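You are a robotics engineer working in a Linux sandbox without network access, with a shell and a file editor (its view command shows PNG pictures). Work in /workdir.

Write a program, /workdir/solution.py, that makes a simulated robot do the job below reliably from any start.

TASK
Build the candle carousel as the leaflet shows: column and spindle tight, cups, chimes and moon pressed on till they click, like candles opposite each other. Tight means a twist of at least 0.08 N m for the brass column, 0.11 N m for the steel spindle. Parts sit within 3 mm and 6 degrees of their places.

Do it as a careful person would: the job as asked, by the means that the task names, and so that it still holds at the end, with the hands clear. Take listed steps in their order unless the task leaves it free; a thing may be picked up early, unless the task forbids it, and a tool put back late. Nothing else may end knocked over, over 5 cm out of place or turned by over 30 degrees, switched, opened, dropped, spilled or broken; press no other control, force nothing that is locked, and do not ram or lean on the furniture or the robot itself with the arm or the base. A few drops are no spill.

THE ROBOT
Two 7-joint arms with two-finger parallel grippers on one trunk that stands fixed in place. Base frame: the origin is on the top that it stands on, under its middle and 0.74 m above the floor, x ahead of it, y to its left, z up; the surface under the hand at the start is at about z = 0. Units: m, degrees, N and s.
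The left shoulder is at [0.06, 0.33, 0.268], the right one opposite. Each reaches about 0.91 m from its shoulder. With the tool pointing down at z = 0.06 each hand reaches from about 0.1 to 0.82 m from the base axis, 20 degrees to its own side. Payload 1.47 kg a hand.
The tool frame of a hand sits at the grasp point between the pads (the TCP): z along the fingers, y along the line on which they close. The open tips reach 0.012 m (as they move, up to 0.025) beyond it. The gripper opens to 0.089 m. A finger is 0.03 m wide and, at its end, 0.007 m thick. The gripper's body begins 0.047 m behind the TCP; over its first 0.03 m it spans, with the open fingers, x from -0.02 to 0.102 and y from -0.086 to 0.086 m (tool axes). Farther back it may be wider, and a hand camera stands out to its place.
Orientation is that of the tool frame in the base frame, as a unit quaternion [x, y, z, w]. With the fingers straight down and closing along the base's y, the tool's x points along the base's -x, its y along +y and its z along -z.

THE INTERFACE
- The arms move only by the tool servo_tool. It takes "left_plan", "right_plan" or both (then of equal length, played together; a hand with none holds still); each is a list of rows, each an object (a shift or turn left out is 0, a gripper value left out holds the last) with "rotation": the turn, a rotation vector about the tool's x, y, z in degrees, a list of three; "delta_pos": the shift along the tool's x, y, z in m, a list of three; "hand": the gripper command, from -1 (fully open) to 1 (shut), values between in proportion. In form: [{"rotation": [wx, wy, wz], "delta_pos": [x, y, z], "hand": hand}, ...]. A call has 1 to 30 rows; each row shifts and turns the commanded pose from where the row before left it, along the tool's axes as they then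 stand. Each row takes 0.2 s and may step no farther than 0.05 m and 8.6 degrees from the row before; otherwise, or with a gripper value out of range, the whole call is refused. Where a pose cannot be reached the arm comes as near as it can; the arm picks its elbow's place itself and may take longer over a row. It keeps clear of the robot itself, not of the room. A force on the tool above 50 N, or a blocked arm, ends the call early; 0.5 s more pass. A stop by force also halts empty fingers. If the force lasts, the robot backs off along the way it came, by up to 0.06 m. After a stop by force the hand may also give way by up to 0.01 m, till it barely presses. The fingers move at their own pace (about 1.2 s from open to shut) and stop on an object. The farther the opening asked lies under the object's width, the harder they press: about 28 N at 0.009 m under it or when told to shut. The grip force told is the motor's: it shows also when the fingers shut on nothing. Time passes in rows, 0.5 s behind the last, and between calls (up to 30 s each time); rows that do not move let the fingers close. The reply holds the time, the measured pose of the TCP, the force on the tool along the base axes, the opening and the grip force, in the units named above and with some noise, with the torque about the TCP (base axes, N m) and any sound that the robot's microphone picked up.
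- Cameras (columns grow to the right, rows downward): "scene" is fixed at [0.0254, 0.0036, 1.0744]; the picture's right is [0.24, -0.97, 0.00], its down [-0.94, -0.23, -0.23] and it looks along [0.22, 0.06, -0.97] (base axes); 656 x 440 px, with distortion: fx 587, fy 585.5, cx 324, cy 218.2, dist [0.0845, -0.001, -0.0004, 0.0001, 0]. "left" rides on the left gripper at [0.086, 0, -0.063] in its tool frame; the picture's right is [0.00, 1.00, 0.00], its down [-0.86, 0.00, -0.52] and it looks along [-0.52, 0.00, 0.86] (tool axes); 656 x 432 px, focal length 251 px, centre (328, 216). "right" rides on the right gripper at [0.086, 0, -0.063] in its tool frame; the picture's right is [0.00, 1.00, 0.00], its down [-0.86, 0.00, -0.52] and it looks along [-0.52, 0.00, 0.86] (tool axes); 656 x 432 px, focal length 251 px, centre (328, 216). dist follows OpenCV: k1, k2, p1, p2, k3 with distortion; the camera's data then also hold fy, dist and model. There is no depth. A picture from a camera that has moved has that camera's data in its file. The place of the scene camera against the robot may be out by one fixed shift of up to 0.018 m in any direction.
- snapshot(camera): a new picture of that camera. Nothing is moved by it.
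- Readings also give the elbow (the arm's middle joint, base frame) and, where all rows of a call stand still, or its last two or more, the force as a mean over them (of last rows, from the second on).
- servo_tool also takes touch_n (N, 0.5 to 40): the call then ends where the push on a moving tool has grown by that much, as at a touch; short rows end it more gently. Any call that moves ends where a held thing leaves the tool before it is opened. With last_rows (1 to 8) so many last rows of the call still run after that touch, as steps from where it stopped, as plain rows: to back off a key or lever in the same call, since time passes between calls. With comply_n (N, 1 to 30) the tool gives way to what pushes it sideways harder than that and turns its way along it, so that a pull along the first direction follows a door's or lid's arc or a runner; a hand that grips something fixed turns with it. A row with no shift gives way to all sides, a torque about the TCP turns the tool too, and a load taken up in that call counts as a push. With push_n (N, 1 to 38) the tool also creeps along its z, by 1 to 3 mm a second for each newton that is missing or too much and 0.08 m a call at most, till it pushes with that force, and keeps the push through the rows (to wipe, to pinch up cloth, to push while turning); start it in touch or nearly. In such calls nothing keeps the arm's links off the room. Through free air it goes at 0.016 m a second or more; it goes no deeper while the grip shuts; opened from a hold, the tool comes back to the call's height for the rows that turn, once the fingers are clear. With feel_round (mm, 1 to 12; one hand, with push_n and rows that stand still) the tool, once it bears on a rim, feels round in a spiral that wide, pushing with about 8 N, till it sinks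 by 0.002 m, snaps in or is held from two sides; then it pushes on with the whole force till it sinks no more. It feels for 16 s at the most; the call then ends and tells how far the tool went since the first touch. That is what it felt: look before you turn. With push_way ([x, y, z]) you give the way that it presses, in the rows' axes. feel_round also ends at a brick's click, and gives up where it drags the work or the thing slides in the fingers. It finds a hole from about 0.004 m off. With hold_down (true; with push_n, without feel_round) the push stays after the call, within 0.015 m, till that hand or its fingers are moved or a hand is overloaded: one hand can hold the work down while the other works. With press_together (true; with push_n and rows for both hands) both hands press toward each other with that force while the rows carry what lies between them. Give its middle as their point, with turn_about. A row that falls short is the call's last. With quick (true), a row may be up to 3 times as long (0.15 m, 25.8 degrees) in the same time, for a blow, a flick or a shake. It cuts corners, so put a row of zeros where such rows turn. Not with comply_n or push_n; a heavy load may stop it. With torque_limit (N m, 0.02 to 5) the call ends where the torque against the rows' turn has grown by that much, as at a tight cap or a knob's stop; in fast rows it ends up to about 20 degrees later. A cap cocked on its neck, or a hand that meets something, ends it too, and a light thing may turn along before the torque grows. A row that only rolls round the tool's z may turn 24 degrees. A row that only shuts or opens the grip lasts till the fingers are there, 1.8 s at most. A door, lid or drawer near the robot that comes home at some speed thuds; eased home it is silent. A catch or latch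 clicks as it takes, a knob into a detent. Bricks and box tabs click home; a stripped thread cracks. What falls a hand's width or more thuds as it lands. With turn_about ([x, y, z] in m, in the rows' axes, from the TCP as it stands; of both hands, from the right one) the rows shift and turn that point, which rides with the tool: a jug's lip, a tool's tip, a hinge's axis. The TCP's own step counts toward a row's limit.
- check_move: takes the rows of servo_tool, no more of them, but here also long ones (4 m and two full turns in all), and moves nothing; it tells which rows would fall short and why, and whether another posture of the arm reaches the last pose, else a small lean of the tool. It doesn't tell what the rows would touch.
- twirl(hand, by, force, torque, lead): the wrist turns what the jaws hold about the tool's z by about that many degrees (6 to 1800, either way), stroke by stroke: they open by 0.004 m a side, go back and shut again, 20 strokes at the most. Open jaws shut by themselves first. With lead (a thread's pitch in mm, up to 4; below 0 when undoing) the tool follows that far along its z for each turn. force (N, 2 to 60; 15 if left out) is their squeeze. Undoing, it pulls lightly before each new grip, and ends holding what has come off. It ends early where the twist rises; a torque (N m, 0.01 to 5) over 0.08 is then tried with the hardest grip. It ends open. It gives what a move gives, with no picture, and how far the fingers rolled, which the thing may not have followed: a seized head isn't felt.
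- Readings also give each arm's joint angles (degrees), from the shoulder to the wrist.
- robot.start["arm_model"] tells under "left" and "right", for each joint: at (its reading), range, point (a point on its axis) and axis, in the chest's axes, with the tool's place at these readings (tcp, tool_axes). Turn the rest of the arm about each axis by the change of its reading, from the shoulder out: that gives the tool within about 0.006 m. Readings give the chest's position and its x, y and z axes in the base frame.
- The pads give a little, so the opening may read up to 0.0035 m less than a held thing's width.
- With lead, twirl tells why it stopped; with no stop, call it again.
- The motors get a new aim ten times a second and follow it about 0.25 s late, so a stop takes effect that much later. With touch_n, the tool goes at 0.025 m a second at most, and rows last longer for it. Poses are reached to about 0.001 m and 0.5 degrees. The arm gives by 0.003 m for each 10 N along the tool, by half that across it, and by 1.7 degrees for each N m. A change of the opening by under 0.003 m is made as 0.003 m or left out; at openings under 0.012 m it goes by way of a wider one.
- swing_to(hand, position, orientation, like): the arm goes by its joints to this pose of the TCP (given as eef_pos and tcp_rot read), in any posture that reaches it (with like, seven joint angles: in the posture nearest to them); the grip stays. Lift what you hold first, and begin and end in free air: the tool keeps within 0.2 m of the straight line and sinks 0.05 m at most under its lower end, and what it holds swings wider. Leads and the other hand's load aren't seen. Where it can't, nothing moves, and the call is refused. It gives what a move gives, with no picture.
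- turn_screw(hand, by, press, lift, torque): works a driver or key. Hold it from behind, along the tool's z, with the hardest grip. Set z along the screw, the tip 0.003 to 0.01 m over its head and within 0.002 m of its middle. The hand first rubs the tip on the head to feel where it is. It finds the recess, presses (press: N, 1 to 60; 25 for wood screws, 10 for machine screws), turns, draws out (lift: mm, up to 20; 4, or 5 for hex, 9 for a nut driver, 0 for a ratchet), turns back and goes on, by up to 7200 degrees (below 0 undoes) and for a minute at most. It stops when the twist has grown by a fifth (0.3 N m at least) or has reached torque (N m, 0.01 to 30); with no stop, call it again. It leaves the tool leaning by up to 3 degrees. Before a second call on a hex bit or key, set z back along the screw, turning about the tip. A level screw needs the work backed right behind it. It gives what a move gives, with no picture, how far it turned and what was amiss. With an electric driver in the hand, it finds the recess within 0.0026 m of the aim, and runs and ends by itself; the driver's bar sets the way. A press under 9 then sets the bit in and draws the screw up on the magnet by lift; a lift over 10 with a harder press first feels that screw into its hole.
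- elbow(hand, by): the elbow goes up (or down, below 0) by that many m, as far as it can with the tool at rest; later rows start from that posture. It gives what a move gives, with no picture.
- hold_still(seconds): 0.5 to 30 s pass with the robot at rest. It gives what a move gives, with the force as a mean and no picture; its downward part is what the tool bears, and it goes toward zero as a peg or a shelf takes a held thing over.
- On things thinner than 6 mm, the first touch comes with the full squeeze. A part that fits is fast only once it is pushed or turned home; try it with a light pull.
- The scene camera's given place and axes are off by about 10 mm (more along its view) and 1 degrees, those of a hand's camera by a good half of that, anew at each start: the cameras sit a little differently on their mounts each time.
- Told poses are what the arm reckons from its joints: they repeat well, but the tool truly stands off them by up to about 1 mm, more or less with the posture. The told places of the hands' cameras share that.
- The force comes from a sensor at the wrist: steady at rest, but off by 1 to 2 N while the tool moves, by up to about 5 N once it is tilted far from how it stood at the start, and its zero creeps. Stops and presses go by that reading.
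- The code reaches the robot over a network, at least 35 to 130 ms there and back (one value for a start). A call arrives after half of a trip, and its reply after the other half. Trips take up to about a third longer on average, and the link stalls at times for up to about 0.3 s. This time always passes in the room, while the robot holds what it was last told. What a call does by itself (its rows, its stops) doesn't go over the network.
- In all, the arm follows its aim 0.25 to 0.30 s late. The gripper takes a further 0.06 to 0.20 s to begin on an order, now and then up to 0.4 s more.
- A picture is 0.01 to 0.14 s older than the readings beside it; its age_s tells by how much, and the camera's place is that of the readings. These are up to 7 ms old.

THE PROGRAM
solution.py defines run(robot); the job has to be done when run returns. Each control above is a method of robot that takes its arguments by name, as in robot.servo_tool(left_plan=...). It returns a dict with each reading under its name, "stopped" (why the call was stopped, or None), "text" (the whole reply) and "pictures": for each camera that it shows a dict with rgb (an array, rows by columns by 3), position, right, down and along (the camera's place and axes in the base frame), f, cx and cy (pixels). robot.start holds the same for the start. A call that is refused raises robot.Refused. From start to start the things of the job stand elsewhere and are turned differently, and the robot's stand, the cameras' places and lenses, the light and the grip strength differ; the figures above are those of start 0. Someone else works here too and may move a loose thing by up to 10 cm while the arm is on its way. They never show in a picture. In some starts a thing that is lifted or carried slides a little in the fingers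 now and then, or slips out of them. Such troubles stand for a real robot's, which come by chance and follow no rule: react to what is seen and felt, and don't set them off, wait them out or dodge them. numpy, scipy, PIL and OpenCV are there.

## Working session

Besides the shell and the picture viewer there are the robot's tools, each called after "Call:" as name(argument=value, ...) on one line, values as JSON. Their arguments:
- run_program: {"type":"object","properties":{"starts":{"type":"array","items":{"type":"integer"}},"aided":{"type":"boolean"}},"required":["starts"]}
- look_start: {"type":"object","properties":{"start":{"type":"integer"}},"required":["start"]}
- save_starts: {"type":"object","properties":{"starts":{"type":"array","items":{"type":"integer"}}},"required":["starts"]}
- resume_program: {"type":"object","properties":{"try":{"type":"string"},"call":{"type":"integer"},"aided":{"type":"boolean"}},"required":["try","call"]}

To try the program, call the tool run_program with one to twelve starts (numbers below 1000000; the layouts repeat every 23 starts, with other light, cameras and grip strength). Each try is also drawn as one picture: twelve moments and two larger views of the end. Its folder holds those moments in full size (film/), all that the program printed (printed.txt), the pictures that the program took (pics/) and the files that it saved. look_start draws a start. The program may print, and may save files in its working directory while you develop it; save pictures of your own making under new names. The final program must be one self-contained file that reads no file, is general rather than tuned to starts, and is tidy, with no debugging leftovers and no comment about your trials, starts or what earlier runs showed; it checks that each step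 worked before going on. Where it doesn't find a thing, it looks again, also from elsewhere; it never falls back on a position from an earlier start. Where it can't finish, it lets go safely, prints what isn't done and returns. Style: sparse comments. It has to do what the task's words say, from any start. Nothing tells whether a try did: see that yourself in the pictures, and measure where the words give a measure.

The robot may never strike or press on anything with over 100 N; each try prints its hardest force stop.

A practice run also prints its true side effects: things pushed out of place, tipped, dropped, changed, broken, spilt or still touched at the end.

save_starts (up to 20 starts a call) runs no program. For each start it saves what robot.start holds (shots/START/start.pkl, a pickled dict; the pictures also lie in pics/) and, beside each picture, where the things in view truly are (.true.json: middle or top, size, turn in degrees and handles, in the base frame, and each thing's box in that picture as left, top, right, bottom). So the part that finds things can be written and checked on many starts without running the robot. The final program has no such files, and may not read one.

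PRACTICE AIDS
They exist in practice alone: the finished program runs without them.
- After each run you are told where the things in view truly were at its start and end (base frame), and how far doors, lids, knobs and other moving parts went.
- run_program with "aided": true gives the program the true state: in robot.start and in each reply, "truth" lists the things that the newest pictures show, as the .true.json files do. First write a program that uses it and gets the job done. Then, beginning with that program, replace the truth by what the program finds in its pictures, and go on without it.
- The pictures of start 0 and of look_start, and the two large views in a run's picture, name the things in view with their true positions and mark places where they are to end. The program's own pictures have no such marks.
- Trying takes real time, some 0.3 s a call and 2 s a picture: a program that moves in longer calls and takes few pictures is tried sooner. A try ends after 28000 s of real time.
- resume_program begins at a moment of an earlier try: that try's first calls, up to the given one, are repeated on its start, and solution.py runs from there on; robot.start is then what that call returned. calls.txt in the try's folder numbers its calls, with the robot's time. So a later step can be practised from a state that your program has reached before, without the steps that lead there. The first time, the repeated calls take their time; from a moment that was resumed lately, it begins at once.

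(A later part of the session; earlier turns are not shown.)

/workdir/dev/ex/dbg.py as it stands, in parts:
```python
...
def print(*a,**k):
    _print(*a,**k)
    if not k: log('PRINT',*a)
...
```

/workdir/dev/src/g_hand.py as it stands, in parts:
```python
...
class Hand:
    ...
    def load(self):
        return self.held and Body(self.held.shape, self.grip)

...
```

View /workdir/runs/038_start143/film.png

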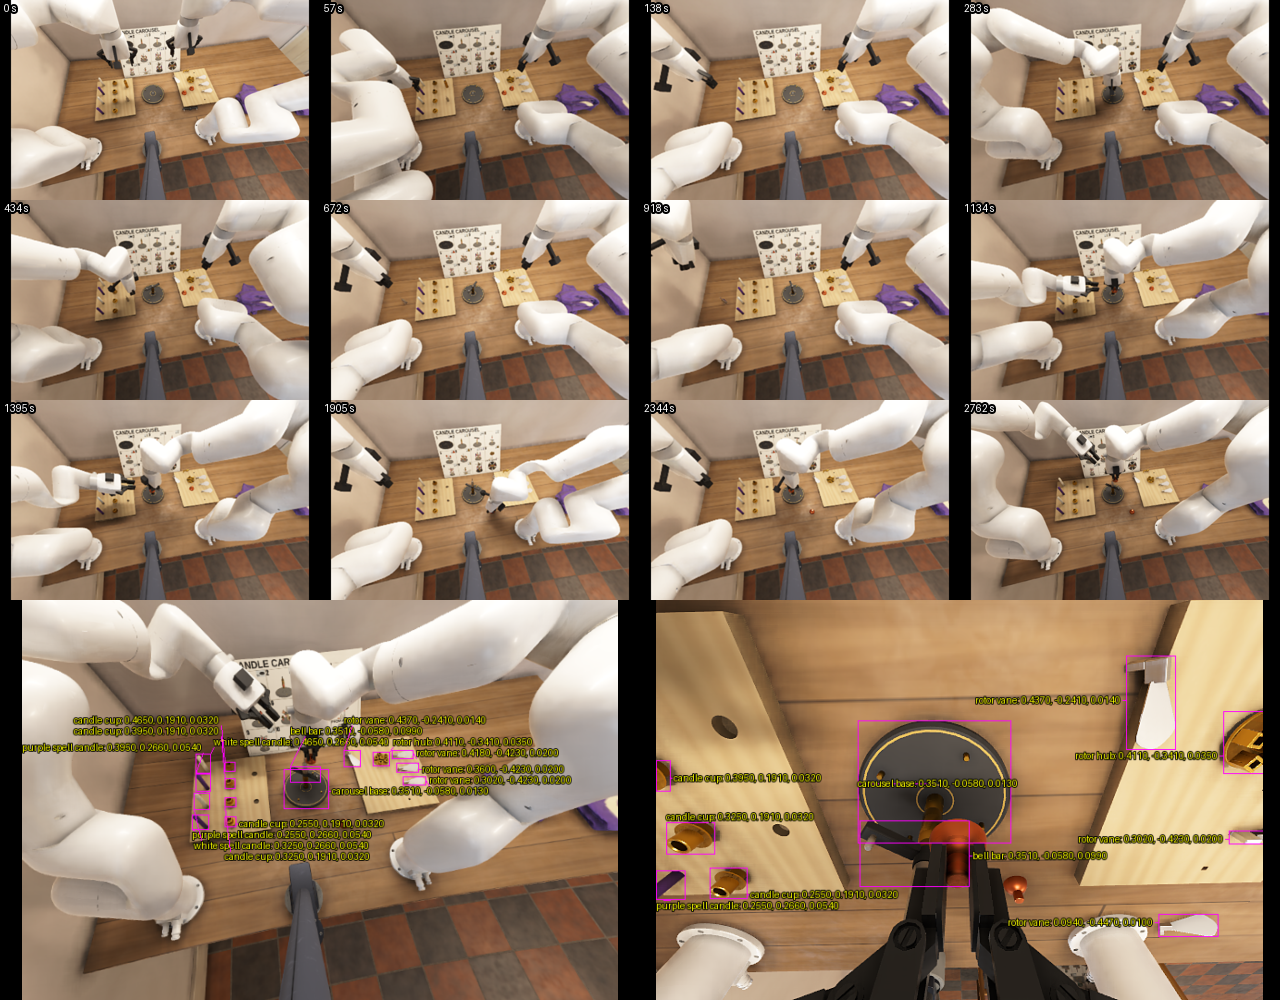

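```bash
cd /workdir && for r in 036_start120 036_start67 036_start63 038_start143 038_start73 038_start75 038_start76; do echo "== $r $(grep -c 'head pan' runs/$r/log.txt)"; python3 -c "
import json
for c in ('left','right'):
    d=json.load(open('runs/$r/pics/000_%s.json'%c)); print({k:v for k,v in d.items() if k not in ('position','right','down','along')})"; grep -m3 keys runs/$r/log.txt | cut -c1-420 | head -2; grep -m4 '< check_carousel' runs/$r/log.txt | cut -c1-120; done
```

```text
== 036_start120 0
{'f': 251.2, 'cx': 328.0, 'cy': 216.0, 'age_s': 0.038}
{'f': 251.2, 'cx': 328.0, 'cy': 216.0, 'age_s': 0.021}
#1 t0 keys snapshot ['stopped', 'text', 'taken', 'truth', 'pictures']
#3 t2 keys swing_to ['stopped', 'text', 'time', 'left_eef_pos', 'left_tcp_rot', 'left_contact_force', 'left_moment', 'left_opening', 'left_gripper_force', 'left_joint angles', 'left_elbow', 'right_eef_pos', 'right_tcp_rot', 'right_contact_force', 'right_moment', 'right_opening', 'right_gripper_force', 'right_joint angles', 'right_elbow', 'chest position', 'chest axes', 'truth', 'pictures']
#71 t148 < check_carousel True [351.1 -58.3 0.0] y11.4 t0.0 0.94/1.00 
#294 t535 < check_carousel True [350.8 -57.8 0.0] y11.5 t0.0 0.93/1.00 
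#325 t581 < check_carousel True [350.8 -58.2 0.0] y11.6 t0.0 0.93/1.00 
#447 t804 < check_carousel True [351.0 -58.6 0.0] y11.6 t0.0 0.92/0.95 
== 036_start67 983
{'f': 251.2, 'cx': 328.0, 'cy': 216.0, 'age_s': 0.049}
{'f': 251.2, 'cx': 328.0, 'cy': 216.0, 'age_s': 0.036}
#1 t0 keys snapshot ['stopped', 'text', 'taken', 'truth', 'pictures']
#3 t7 keys swing_to ['stopped', 'text', 'time', 'left_eef_pos', 'left_tcp_rot', 'left_contact_force', 'left_moment', 'left_opening', 'left_gripper_force', 'left_joint angles', 'left_elbow', 'right_eef_pos', 'right_tcp_rot', 'right_contact_force', 'right_moment', 'right_opening', 'right_gripper_force', 'right_joint angles', 'right_elbow', 'chest position', 'chest axes', 'head pan, tilt', 'truth', 'pictures']
#110 t219 < check_carousel True [357.2 57.2 -0.0] y85.4 t0.0 0.92/1.00 
#181 t358 < check_carousel True [356.2 58.5 0.0] y85.2 t0.0 0.82/1.00 
#219 t421 < check_carousel True [357.0 57.4 -0.0] y85.2 t0.0 0.92/1.00 
#371 t676 < check_carousel True [356.5 57.4 0.0] y85.1 t0.0 0.89/0.91 
== 036_start63 0
{'f': 251.2, 'cx': 328.0, 'cy': 216.0, 'age_s': 0.033}
{'f': 251.2, 'cx': 328.0, 'cy': 216.0, 'age_s': 0.018}
#1 t0 keys snapshot ['stopped', 'text', 'taken', 'truth', 'pictures']
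#3 t7 keys swing_to ['stopped', 'text', 'time', 'left_eef_pos', 'left_tcp_rot', 'left_contact_force', 'left_moment', 'left_opening', 'left_gripper_force', 'left_joint angles', 'left_elbow', 'right_eef_pos', 'right_tcp_rot', 'right_contact_force', 'right_moment', 'right_opening', 'right_gripper_force', 'right_joint angles', 'right_elbow', 'chest position', 'chest axes', 'truth', 'pictures']
#91 t184 < check_carousel True [361.5 -86.8 0.0] y3.4 t0.0 0.94/1.00 
#173 t326 < check_carousel True [362.1 -87.4 -0.0] y3.6 t0.0 0.86/1.00 
#206 t386 < check_carousel True [361.5 -86.9 0.0] y3.5 t0.0 0.92/1.00 
#305 t559 < check_carousel True [361.9 -87.1 0.0] y3.5 t0.0 0.91/1.00 
== 038_start143 1364
{'f': 251.2, 'cx': 328.0, 'cy': 216.0, 'age_s': 0.049}
{'f': 251.2, 'cx': 328.0, 'cy': 216.0, 'age_s': 0.022}
#1 t0 keys snapshot ['stopped', 'text', 'taken', 'truth', 'pictures']
#3 t7 keys swing_to ['stopped', 'text', 'time', 'left_eef_pos', 'left_tcp_rot', 'left_contact_force', 'left_moment', 'left_opening', 'left_gripper_force', 'left_joint angles', 'left_elbow', 'right_eef_pos', 'right_tcp_rot', 'right_contact_force', 'right_moment', 'right_opening', 'right_gripper_force', 'right_joint angles', 'right_elbow', 'chest position', 'chest axes', 'head pan, tilt', 'truth', 'pictures']
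#117 t227 < check_carousel True [352.9 -58.0 -0.0] y11.4 t0.0 0.82/1.00 
#221 t404 < check_carousel True [351.3 -56.7 -0.0] y11.3 t0.0 0.83/1.00 
#257 t456 < check_carousel True [350.8 -58.7 -0.0] y11.4 t0.0 0.83/1.00 
#311 t565 < check_carousel True [350.6 -58.3 -0.0] y11.5 t0.0 0.82/1.00 
== 038_start73 0
{'f': 251.2, 'cx': 328.0, 'cy': 216.0, 'age_s': 0.04}
{'f': 251.2, 'cx': 328.0, 'cy': 216.0, 'age_s': 0.033}
#1 t0 keys snapshot ['stopped', 'text', 'taken', 'truth', 'pictures']
#3 t3 keys swing_to ['stopped', 'text', 'time', 'left_eef_pos', 'left_tcp_rot', 'left_contact_force', 'left_moment', 'left_opening', 'left_gripper_force', 'left_joint angles', 'left_elbow', 'right_eef_pos', 'right_tcp_rot', 'right_contact_force', 'right_moment', 'right_opening', 'right_gripper_force', 'right_joint angles', 'right_elbow', 'chest position', 'chest axes', 'truth', 'pictures']
#84 t171 < check_carousel True [295.3 46.9 0.0] y3.5 t0.0 0.94/1.00 
#169 t316 < check_carousel True [293.9 47.3 0.0] y3.5 t0.0 0.87/1.00 
#203 t369 < check_carousel True [294.6 47.7 0.0] y3.5 t0.0 0.92/1.00 
#256 t481 < check_carousel True [294.6 47.5 0.0] y3.4 t0.0 0.89/1.00 
== 038_start75 0
{'f': 251.2, 'cx': 328.0, 'cy': 216.0, 'age_s': 0.022}
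{'f': 251.2, 'cx': 328.0, 'cy': 216.0, 'age_s': 0.035}
#1 t0 keys snapshot ['stopped', 'text', 'taken', 'truth', 'pictures']
#3 t7 keys swing_to ['stopped', 'text', 'time', 'left_eef_pos', 'left_tcp_rot', 'left_contact_force', 'left_moment', 'left_opening', 'left_gripper_force', 'left_joint angles', 'left_elbow', 'right_eef_pos', 'right_tcp_rot', 'right_contact_force', 'right_moment', 'right_opening', 'right_gripper_force', 'right_joint angles', 'right_elbow', 'chest position', 'chest axes', 'truth', 'pictures']
#92 t182 < check_carousel True [335.4 31.0 0.0] y53.2 t0.0 0.93/1.00 
#164 t310 < check_carousel True [336.0 32.1 0.0] y53.3 t0.0 0.88/1.00 
#199 t367 < check_carousel True [335.4 31.0 -0.0] y53.1 t0.0 0.93/1.00 
#260 t490 < check_carousel True [335.5 31.5 0.0] y53.2 t0.0 0.90/1.00 
== 038_start76 0
{'f': 251.2, 'cx': 328.0, 'cy': 216.0, 'age_s': 0.032}
{'f': 251.2, 'cx': 328.0, 'cy': 216.0, 'age_s': 0.03}
#1 t0 keys snapshot ['stopped', 'text', 'taken', 'truth', 'pictures']
#3 t3 keys swing_to ['stopped', 'text', 'time', 'left_eef_pos', 'left_tcp_rot', 'left_contact_force', 'left_moment', 'left_opening', 'left_gripper_force', 'left_joint angles', 'left_elbow', 'right_eef_pos', 'right_tcp_rot', 'right_contact_force', 'right_moment', 'right_opening', 'right_gripper_force', 'right_joint angles', 'right_elbow', 'chest position', 'chest axes', 'truth', 'pictures']
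#111 t242 < check_carousel True [286.8 82.3 -0.0] y85.5 t0.0 0.82/1.00 
#192 t404 < check_carousel True [286.4 82.3 0.0] y85.3 t0.0 0.92/1.00 
#226 t455 < check_carousel True [286.3 82.4 -0.0] y85.1 t0.0 0.75/1.00 
#281 t564 < check_carousel True [286.5 82.8 -0.0] y85.1 t0.0 0.66/1.00 
```

```bash
cd /workdir && cat dev/src/e_fit.py
```

```text
# ---------------------------------------------------------------- pictures and edge fitting

def adjoint(T):
    R = T[:3, :3]
    return np.block([[R, cross_matrix(T[:3, 3]) @ R], [np.zeros((3, 3)), R]])


def spread(mm, degrees):
    return np.r_[np.broadcast_to(mm, 3) * MM, np.radians(np.broadcast_to(degrees, 3))]


def doubt(mm, degrees, pivot=np.eye(4)):
    """How firmly a pose is known, from its spread along and about the axes of a pivot that is fixed to it."""
    scaled = adjoint(inv(pivot)) / spread(mm, degrees)[:, None]
    return scaled.T @ scaled


class Pose:
    def __init__(self, T=np.eye(4)):
        self.T = T


class Body(Pose):
    """In a fit, a body may ride on another, its carrier, at a seat in that one's frame."""

    def __init__(self, shape, T=np.eye(4), carrier=None):
        super().__init__(T)
        self.shape, self.carrier, self.seat = shape, carrier, carrier and inv(carrier.T) @ T

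    def middle(self):
        return apply(self.T, self.shape.middle)

    def skin(self, most=9999):
        return apply(self.T, self.shape.skin[::1 + len(self.shape.skin) // most])


def hidden(eye, points, others):
    """Which of the points the others hide from the eye."""
    rays, reach, hid = unit(points - eye), norm(points - eye), np.zeros(len(points), bool)
    for other in others:
        to_middle = other.middle() - eye
        near = ~hid & (norm(to_middle - (rays @ to_middle)[:, None] * rays) < other.shape.radius)
        near &= reach > norm(to_middle) - other.shape.radius
        if near.any():
            back = inv(other.T)
            hid[near] = other.shape.crossing(apply(back, eye), apply(back, points[near])) < 0.995
    return hid


class View:
    """One picture; mount corrects the told place of the camera on its hand, error that of the hand."""

    def __init__(self, picture, mount):
        self.rgb = cv2.GaussianBlur(picture["rgb"].astype(np.float32), (0, 0), 0.6)
        axes = np.c_[picture["right"], picture["down"], picture["along"]]
        self.told = frame(Rotation.from_matrix(axes).as_matrix(), picture["position"])
        self.f, self.centre = picture["f"], np.array([picture["cx"], picture["cy"]]) - 0.5
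        self.size = np.array(self.rgb.shape[1::-1])
        self.mount, self.error = mount, Pose()
        self.gripper, self.fingers, self.screens, self.masks = None, [], [], {}

    def camera(self, for_fingers=False):
        return self.told @ self.mount.T if for_fingers else self.told @ self.mount.T @ self.error.T

    def eye(self):
        return self.camera()[:3, 3]

    def pixels(self, local):
        return local[..., :2] / np.maximum(local[..., 2:], 1e-3) * self.f + self.centre

    def project(self, points):
        return self.pixels(apply(inv(self.camera()), points))

    def within(self, uv, margin=3):
        return ((uv > margin) & (uv < self.size - 1 - margin)).all(-1)

    def ground(self, uv, z):
        """Where the pixels' rays meet the level z."""
        C = self.camera()
        rays = np.c_[(np.atleast_2d(uv) - self.centre) / self.f, np.ones(np.size(uv) // 2)] @ C[:3, :3].T
        return C[:3, 3] + rays * (z - C[2, 3]) / np.minimum(rays[:, 2:], -1e-3)

    def sample(self, uv, image=None):
        uv = uv.astype(np.float32)
        return cv2.remap(self.rgb if image is None else image, uv[..., 0], uv[..., 1], cv2.INTER_LINEAR,
                         borderMode=cv2.BORDER_REPLICATE)

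    def streaks(self):
        """Sharp edges, however faint, as a blurred field of their doubled directions; soft shadows are left out."""
        light = np.log(self.rgb + 25)
        light -= cv2.GaussianBlur(light, (0, 0), 3)
        x, y = (cv2.Sobel(light, -1, *order) / 8 for order in ((1, 0), (0, 1)))
        field = cv2.GaussianBlur(np.dstack([(x * x - y * y).mean(2), (2 * x * y).mean(2), (x * x + y * y).mean(2)]), (0, 0), 1)
        return cv2.GaussianBlur(field[..., :2] / (field[..., 2:] + 0.008 ** 2), (0, 0), 1.5)

    def covered(self, others):
        """Pixels in which the robot or the others hide the table."""
        key = tuple(others)
        if key not in self.masks:
            uv = np.stack(np.meshgrid(*(np.arange(4, n, 8) for n in self.size)), -1)
            hid = hidden(self.eye(), self.ground(uv.reshape(-1, 2), 0.002), [self.gripper, *self.screens, *others])
            self.masks[key] = cv2.dilate(hid.reshape(uv.shape[:2]).astype(np.uint8), np.ones((3, 3), np.uint8))
        return cv2.resize(self.masks[key] * np.uint8(255), tuple(self.size)) > 200

    def contour(self, body, others=(), most=260):
        T = inv(self.camera()) @ body.T
        if T[2, 3] + body.shape.radius < 0.02:
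            return np.zeros(0, int), np.zeros(0)
        index, trust = body.shape.contour(inv(T)[:3, 3], most)
        local = apply(T, body.shape.at[index])
        seen = self.within(self.pixels(local)) & (local[:, 2] > 0.02)
        index, trust = index[seen], trust[seen]
        others = [o for o in (*self.fingers, *self.screens, *others) if o is not body]
        seen = ~hidden(self.eye(), apply(body.T, body.shape.at[index]), others)
        return index[seen], trust[seen]

    def lines(self, body, index):
        """The samples in the camera's frame, their pixels and the outward normals there."""
        T = inv(self.camera(body in self.fingers)) @ body.T
        local = apply(T, body.shape.at[index])
        uv = self.pixels(local)
        tangent = unit(self.pixels(local + 1e-4 * body.shape.tangent[index] @ T[:3, :3].T) - uv)
        out = self.pixels(local + 1e-4 * body.shape.out[index] @ T[:3, :3].T) - uv
        normal = tangent[:, ::-1] * (1, -1)
        return local, uv, normal * np.where((normal * out).sum(1, keepdims=True) < 0, -1, 1)

    def profile(self, uv, normal, reach, tone):
        """The offsets and contrasts of the edges across each sample, in steps of half a pixel."""
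        taps = np.arange(-np.ceil(reach) - 1.5, np.ceil(reach) + 1.6, 0.5)
        line = uv[:, None] + taps[:, None] * normal[:, None]
        side = normal[:, None, ::-1] * (1, -1)
        colour = (self.sample(line) + self.sample(line + side) + self.sample(line - side)) / 3
        change = colour[:, 2:] - colour[:, :-2]
        slope, level = norm(change), colour[:, 1:-1] + 25
        relative = change / level
        contrast = np.sqrt(relative.mean(2) ** 2 + 9 * relative.var(2))
        contrast[change.sum(2) * tone[:, None] > 0] = 0
        before, here, after = slope[:, :-2], slope[:, 1:-1], slope[:, 2:]
        offset = taps[2:-2] + 0.25 * np.clip((before - after) / np.minimum(before - 2 * here + after, -1e-6), -1, 1)
        return offset, contrast[:, 1:-1] * ((here >= before) & (here > after))

    def edges(self, uv, normal, reach, tone):
        """Offset and strength of the likeliest edge across each sample."""
        offset, contrast = self.profile(uv, normal, reach, tone)
        merit = strength_of(contrast) * (1 + 0.15 * np.log(contrast + 1e-3)) * np.exp(-0.7 * (offset / reach) ** 2)
        best = np.arange(len(uv)), merit.argmax(1)
        return offset[best], strength_of(contrast[best])

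    def likeness(self, body, others, most=0.004):
        """How well the body's outline lies on edges (0 to 1) when it may be shifted by up to most."""
        index, trust = self.contour(body, others)
        if len(index) < 6:
            return 0.0
        _, uv, normal = self.lines(body, index)
        scale = self.f / norm(body.middle() - self.eye())
        shifts = np.stack(np.meshgrid(*[np.linspace(-most, most, 21)] * 2), -1).reshape(-1, 2)
        shifts = shifts[norm(shifts) <= most]
        contrast = self.profile(uv, normal, most * scale + 1, body.shape.tones(index, trust))[1]
        lying = cv2.GaussianBlur(strength_of(contrast), (7, 1), 1.3) * 3.2
        across = np.rint((lying.shape[1] - 1) / 2 + 2 * scale * shifts @ normal.T).astype(int)
        return np.max(lying[np.arange(len(uv)), across] @ trust * (1 - 0.15 * (norm(shifts) / most) ** 2)) / (20 + trust.sum())


def strength_of(contrast):
    return contrast ** 2 / (contrast ** 2 + 0.05 ** 2)


def fit(sights, doubts, others=(), reaches=(6, 4, 3, 2, 1.5, 1.5), most=260):
    """Moves the poses that are in doubt until the bodies' edges lie on those in the views; sights are (view, body)."""
    free, first = list(doubts), [pose.T for pose in doubts]
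    bodies = list(dict.fromkeys([*others, *(b for v, b in sights if b not in v.fingers)]))
    for reach in reaches:
        matches = []
        for view, body in sights:
            index, trust = view.contour(body, bodies, most)
            if len(index) > 5:
                _, uv, normal = view.lines(body, index)
                offset, strength = view.edges(uv, normal, reach, body.shape.tones(index, trust))
                weight = strength * trust * min(1, 60 / len(index))
                matches.append((view, body, index, uv + offset[:, None] * normal, normal, weight, trust > 0.5))
        for _ in range(2):
            H = block_diag(*doubts.values())
            g = H @ np.concatenate([untwist(inv(pose.T) @ T) for pose, T in zip(free, first)])
            for view, body, index, found, normal, weight, outer in matches:
                finger, mover = body in view.fingers, body.carrier or body
                back = inv(view.camera(finger))
                local = apply(back @ body.T, body.shape.at[index])
                miss = ((found - view.pixels(local)) * normal).sum(1)
                a = view.f / local[:, 2:] * np.c_[normal, -(normal * local[:, :2]).sum(1) / local[:, 2]]
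                J, links = np.c_[a, np.cross(local, a)], np.zeros((6, len(g)))
                for pose, link in ((mover, adjoint(back @ mover.T)), (view.mount, -np.eye(6)),
                                   (view.error, -np.eye(6) * (not finger))):
                    if pose in free:
                        links[:, 6 * free.index(pose):6 * free.index(pose) + 6] = link
                w = weight / (0.35 * reach) ** 2 / (1 + (miss / (0.45 * reach)) ** 2)
                # An outline may look a little wider or narrower than it is, which tells nothing of its distance.
                swell, blur = w * outer, 0.35 + 0.15 * MM * view.f / local[:, 2].mean()
                weighted = links.T @ (J.T * w - np.outer(swell @ J, swell) / (swell.sum() + blur ** -2))
                H += weighted @ J @ links
                g += weighted @ miss
            for pose, step in zip(free, np.linalg.solve(H, g).reshape(-1, 6)):
                pose.T = pose.T @ twist(step)
            for body in bodies:
                body.T = body.carrier.T @ body.seat if body.carrier else body.T


def agreement(view, body, others=(), tolerance=0.8):
    """How much of the body's outline lies on edges in the view (0 to 1), and how long it is in samples."""
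    index, trust = view.contour(body, others)
    index, trust = index[trust > 0.5], trust[trust > 0.5]
    if len(index) < 6:
        return 0.0, 0
    _, uv, normal = view.lines(body, index)
    offset, strength = view.edges(uv, normal, 2 * tolerance, body.shape.tones(index, trust))
    rare = np.exp(8 * (normal @ normal.T - 1)).sum(1) ** -0.7
    return float(np.average(strength * np.exp(-0.5 * (offset / tolerance) ** 2), weights=rare)), len(index)


def rating(views, body, others=(), tolerance=0.8):
    """How well the body's outline lies on edges in the views (0 to 1), and how many full views that rests on."""
    found = np.array([agreement(view, body, others, tolerance) for view in views]).reshape(-1, 2)
    reach = np.array([norm(view.eye() - body.middle()) for view in views])
    weight = np.minimum(1, found[:, 1] / 50) * np.minimum(1, 0.3 / reach) ** 2
    return found[:, 0] @ weight / (weight.sum() + 1e-9), weight.sum()
```

```bash
cd /workdir && cat > /tmp/v2.py <<'E'
import cv2,numpy as np,glob
ims=[]
for r,ns in (('038_start75',(365,390,391,408)),('038_start73',(364,388,389,407))):
    fs=sorted(glob.glob('/workdir/runs/%s/raw/*.png'%r)); N=np.array([int(f[-8:-4]) for f in fs])
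    sel=[f for f,n in zip(fs,N) if ns[0]+15<=n<=ns[-1]][-4:]
    print([f[-8:-4] for f in sel])
    for f in sel:
        a=cv2.imread(f); ims.append(cv2.rotate(cv2.resize(a[40:330,183:473],(440,440),interpolation=cv2.INTER_CUBIC),cv2.ROTATE_180))
cv2.imwrite('/workdir/dev/v/a.png',np.vstack([np.hstack(ims[:4]),np.hstack(ims[4:8])]))
E
python3 /tmp/v2.py; awk '/^#(39[0-9]|40[0-8]) /' runs/038_start75/log.txt | cut -c1-170
```

```text
['0384', '0389', '0390', '0408']
['0382', '0388', '0389', '0407']
#390 t708   . snap left
#390 t708 > follow_slide left
#390 t708 < follow_slide 2 views slid [0.2 0.1 -0.1 | 0.1 -0.2 -0.2] 
#390 t708 > measure left column
#390 t708 < measure 0.79 slid [-0.2 -0.2 -0.8 | -0.2 -0.7 -0.1] host [335.0 31.6 13.8] y53.3 t0.1 0.84 
#390 t708 > insert left column
#391 t710   . servo l [335.5  31.2 159.2] F [-0.5  0.2 -0.9] Mz 0.01 o 16.0 q [ 44  -6   3 136   1  51  85]
#392 t712   . servo l [335.6  31.1 152.3] F [-0.6  0.7  0.1] Mz 0.01 o 16.0 q [ 44  -6   3 137   1  50  85] !! stopped in row 6 (left hand): TOUCH; 
#392 t712 < insert True left [-0.1 -0.1  6.1] 
#392 t712 > bites left
#393 t712   . servo r [335.1 -85.4 203.3] F [-0.7  0.9 -0.6] Mz -0.15 o 25.6 q [ 12 -19  -4 161  83  68  41]
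#394 t715   . swing r [ 300.4 -320.5  299.7] F [-0.3  0.4 -0.2] Mz -0.01 o 25.6 q [ -6 -48   5 144   4  85 148] off 1
#395 t716   . servo l [335.5  31.1 152.3] F [-0.   0.1 -2.6] Mz 0.01 o 16.0 q [ 44  -6   3 137   1  50  85]
#396 t719   . servo l [335.6  31.3 152.5] F [-0.4  0.3 -3.3] Mz 0.01 o 16.0 q [ 40  -6   8 137   2  49 149]
#397 t720   . servo l [335.7  31.3 152.5] F [-1.   0.7 -0.7] Mz 0.02 o 16.0 q [ 40  -6   7 137   2  49 149]
#398 t726   . servo l [335.2  31.4 151.8] F [ 2.7  1.8 -0.8] Mz 0.03 o 16.0 q [ 49  -7  -1 138  -1  48 -98]
#399 t728   . servo l [335.4  32.1 151.7] F [ 2.6 -0.3 -1.2] Mz 0.01 o 16.0 q [  51   -7   -4  138    0   48 -148]
#400 t729   . servo l [335.4  32.2 151.7] F [ 3.5 -1.  -3. ] Mz 0.03 o 16.0 q [  51   -7   -4  138    0   48 -148]
#401 t731   . servo l [335.4  32.2 151.7] F [ 4.3 -1.9 -5.2] Mz 0.02 o 16.0 q [  51   -7   -4  138    0   48 -148]
#402 t732   . servo l [335.4  32.2 151.7] F [ 3.7 -1.1 -3.1] Mz 0.02 o 16.0 q [  51   -7   -4  138    0   48 -148]
#402 t732 < bites True 
#403 t733   . servo l [335.4  32.  151.6] F [-0.1  0.5 -0.2] Mz 0.00 o 24.8 q [  51   -7   -4  138    0   48 -148]
#403 t733 > screw left spindle
#404 t734   . servo l [335.7  31.9 151.8] F [-0.2  0.4 -0.3] Mz 0.01 o 24.8 q [  51   -6   -4  137    0   49 -148]
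#405 t738   . servo l [335.2  32.3 152.2] F [-0.5  0.4 -0.2] Mz 0.00 o 24.8 q [ 30  -7  17 137   3  49 148]
#406 t739   . servo l [335.4  32.3 151.2] F [ 0.   0.5 -0.2] Mz 0.01 o 16.0 q [ 30  -7  17 138   3  49 148]
#407 t744   . servo l [335.   31.7 150.3] F [ 0.  -0.1 -0.2] Mz -0.01 o 16.0 q [  43   -6    4  137    1   49 -128]
#408 t744   . snap left
#408 t744 > check_carousel
#408 t744 < check_carousel True [335.5 31.4 0.0] y53.2 t0.0 0.86/1.00 
#408 t744 > bar_askew
#408 t744 > face bar
#408 t744 < face [335.4 31.2 89.1] y-7.9 t0.0 seat yaw -61.1 0.34 
#408 t744 < bar_askew 28.9 TRUE d[-0.6 -0.8 -1.1] y-164.0 t0 
```

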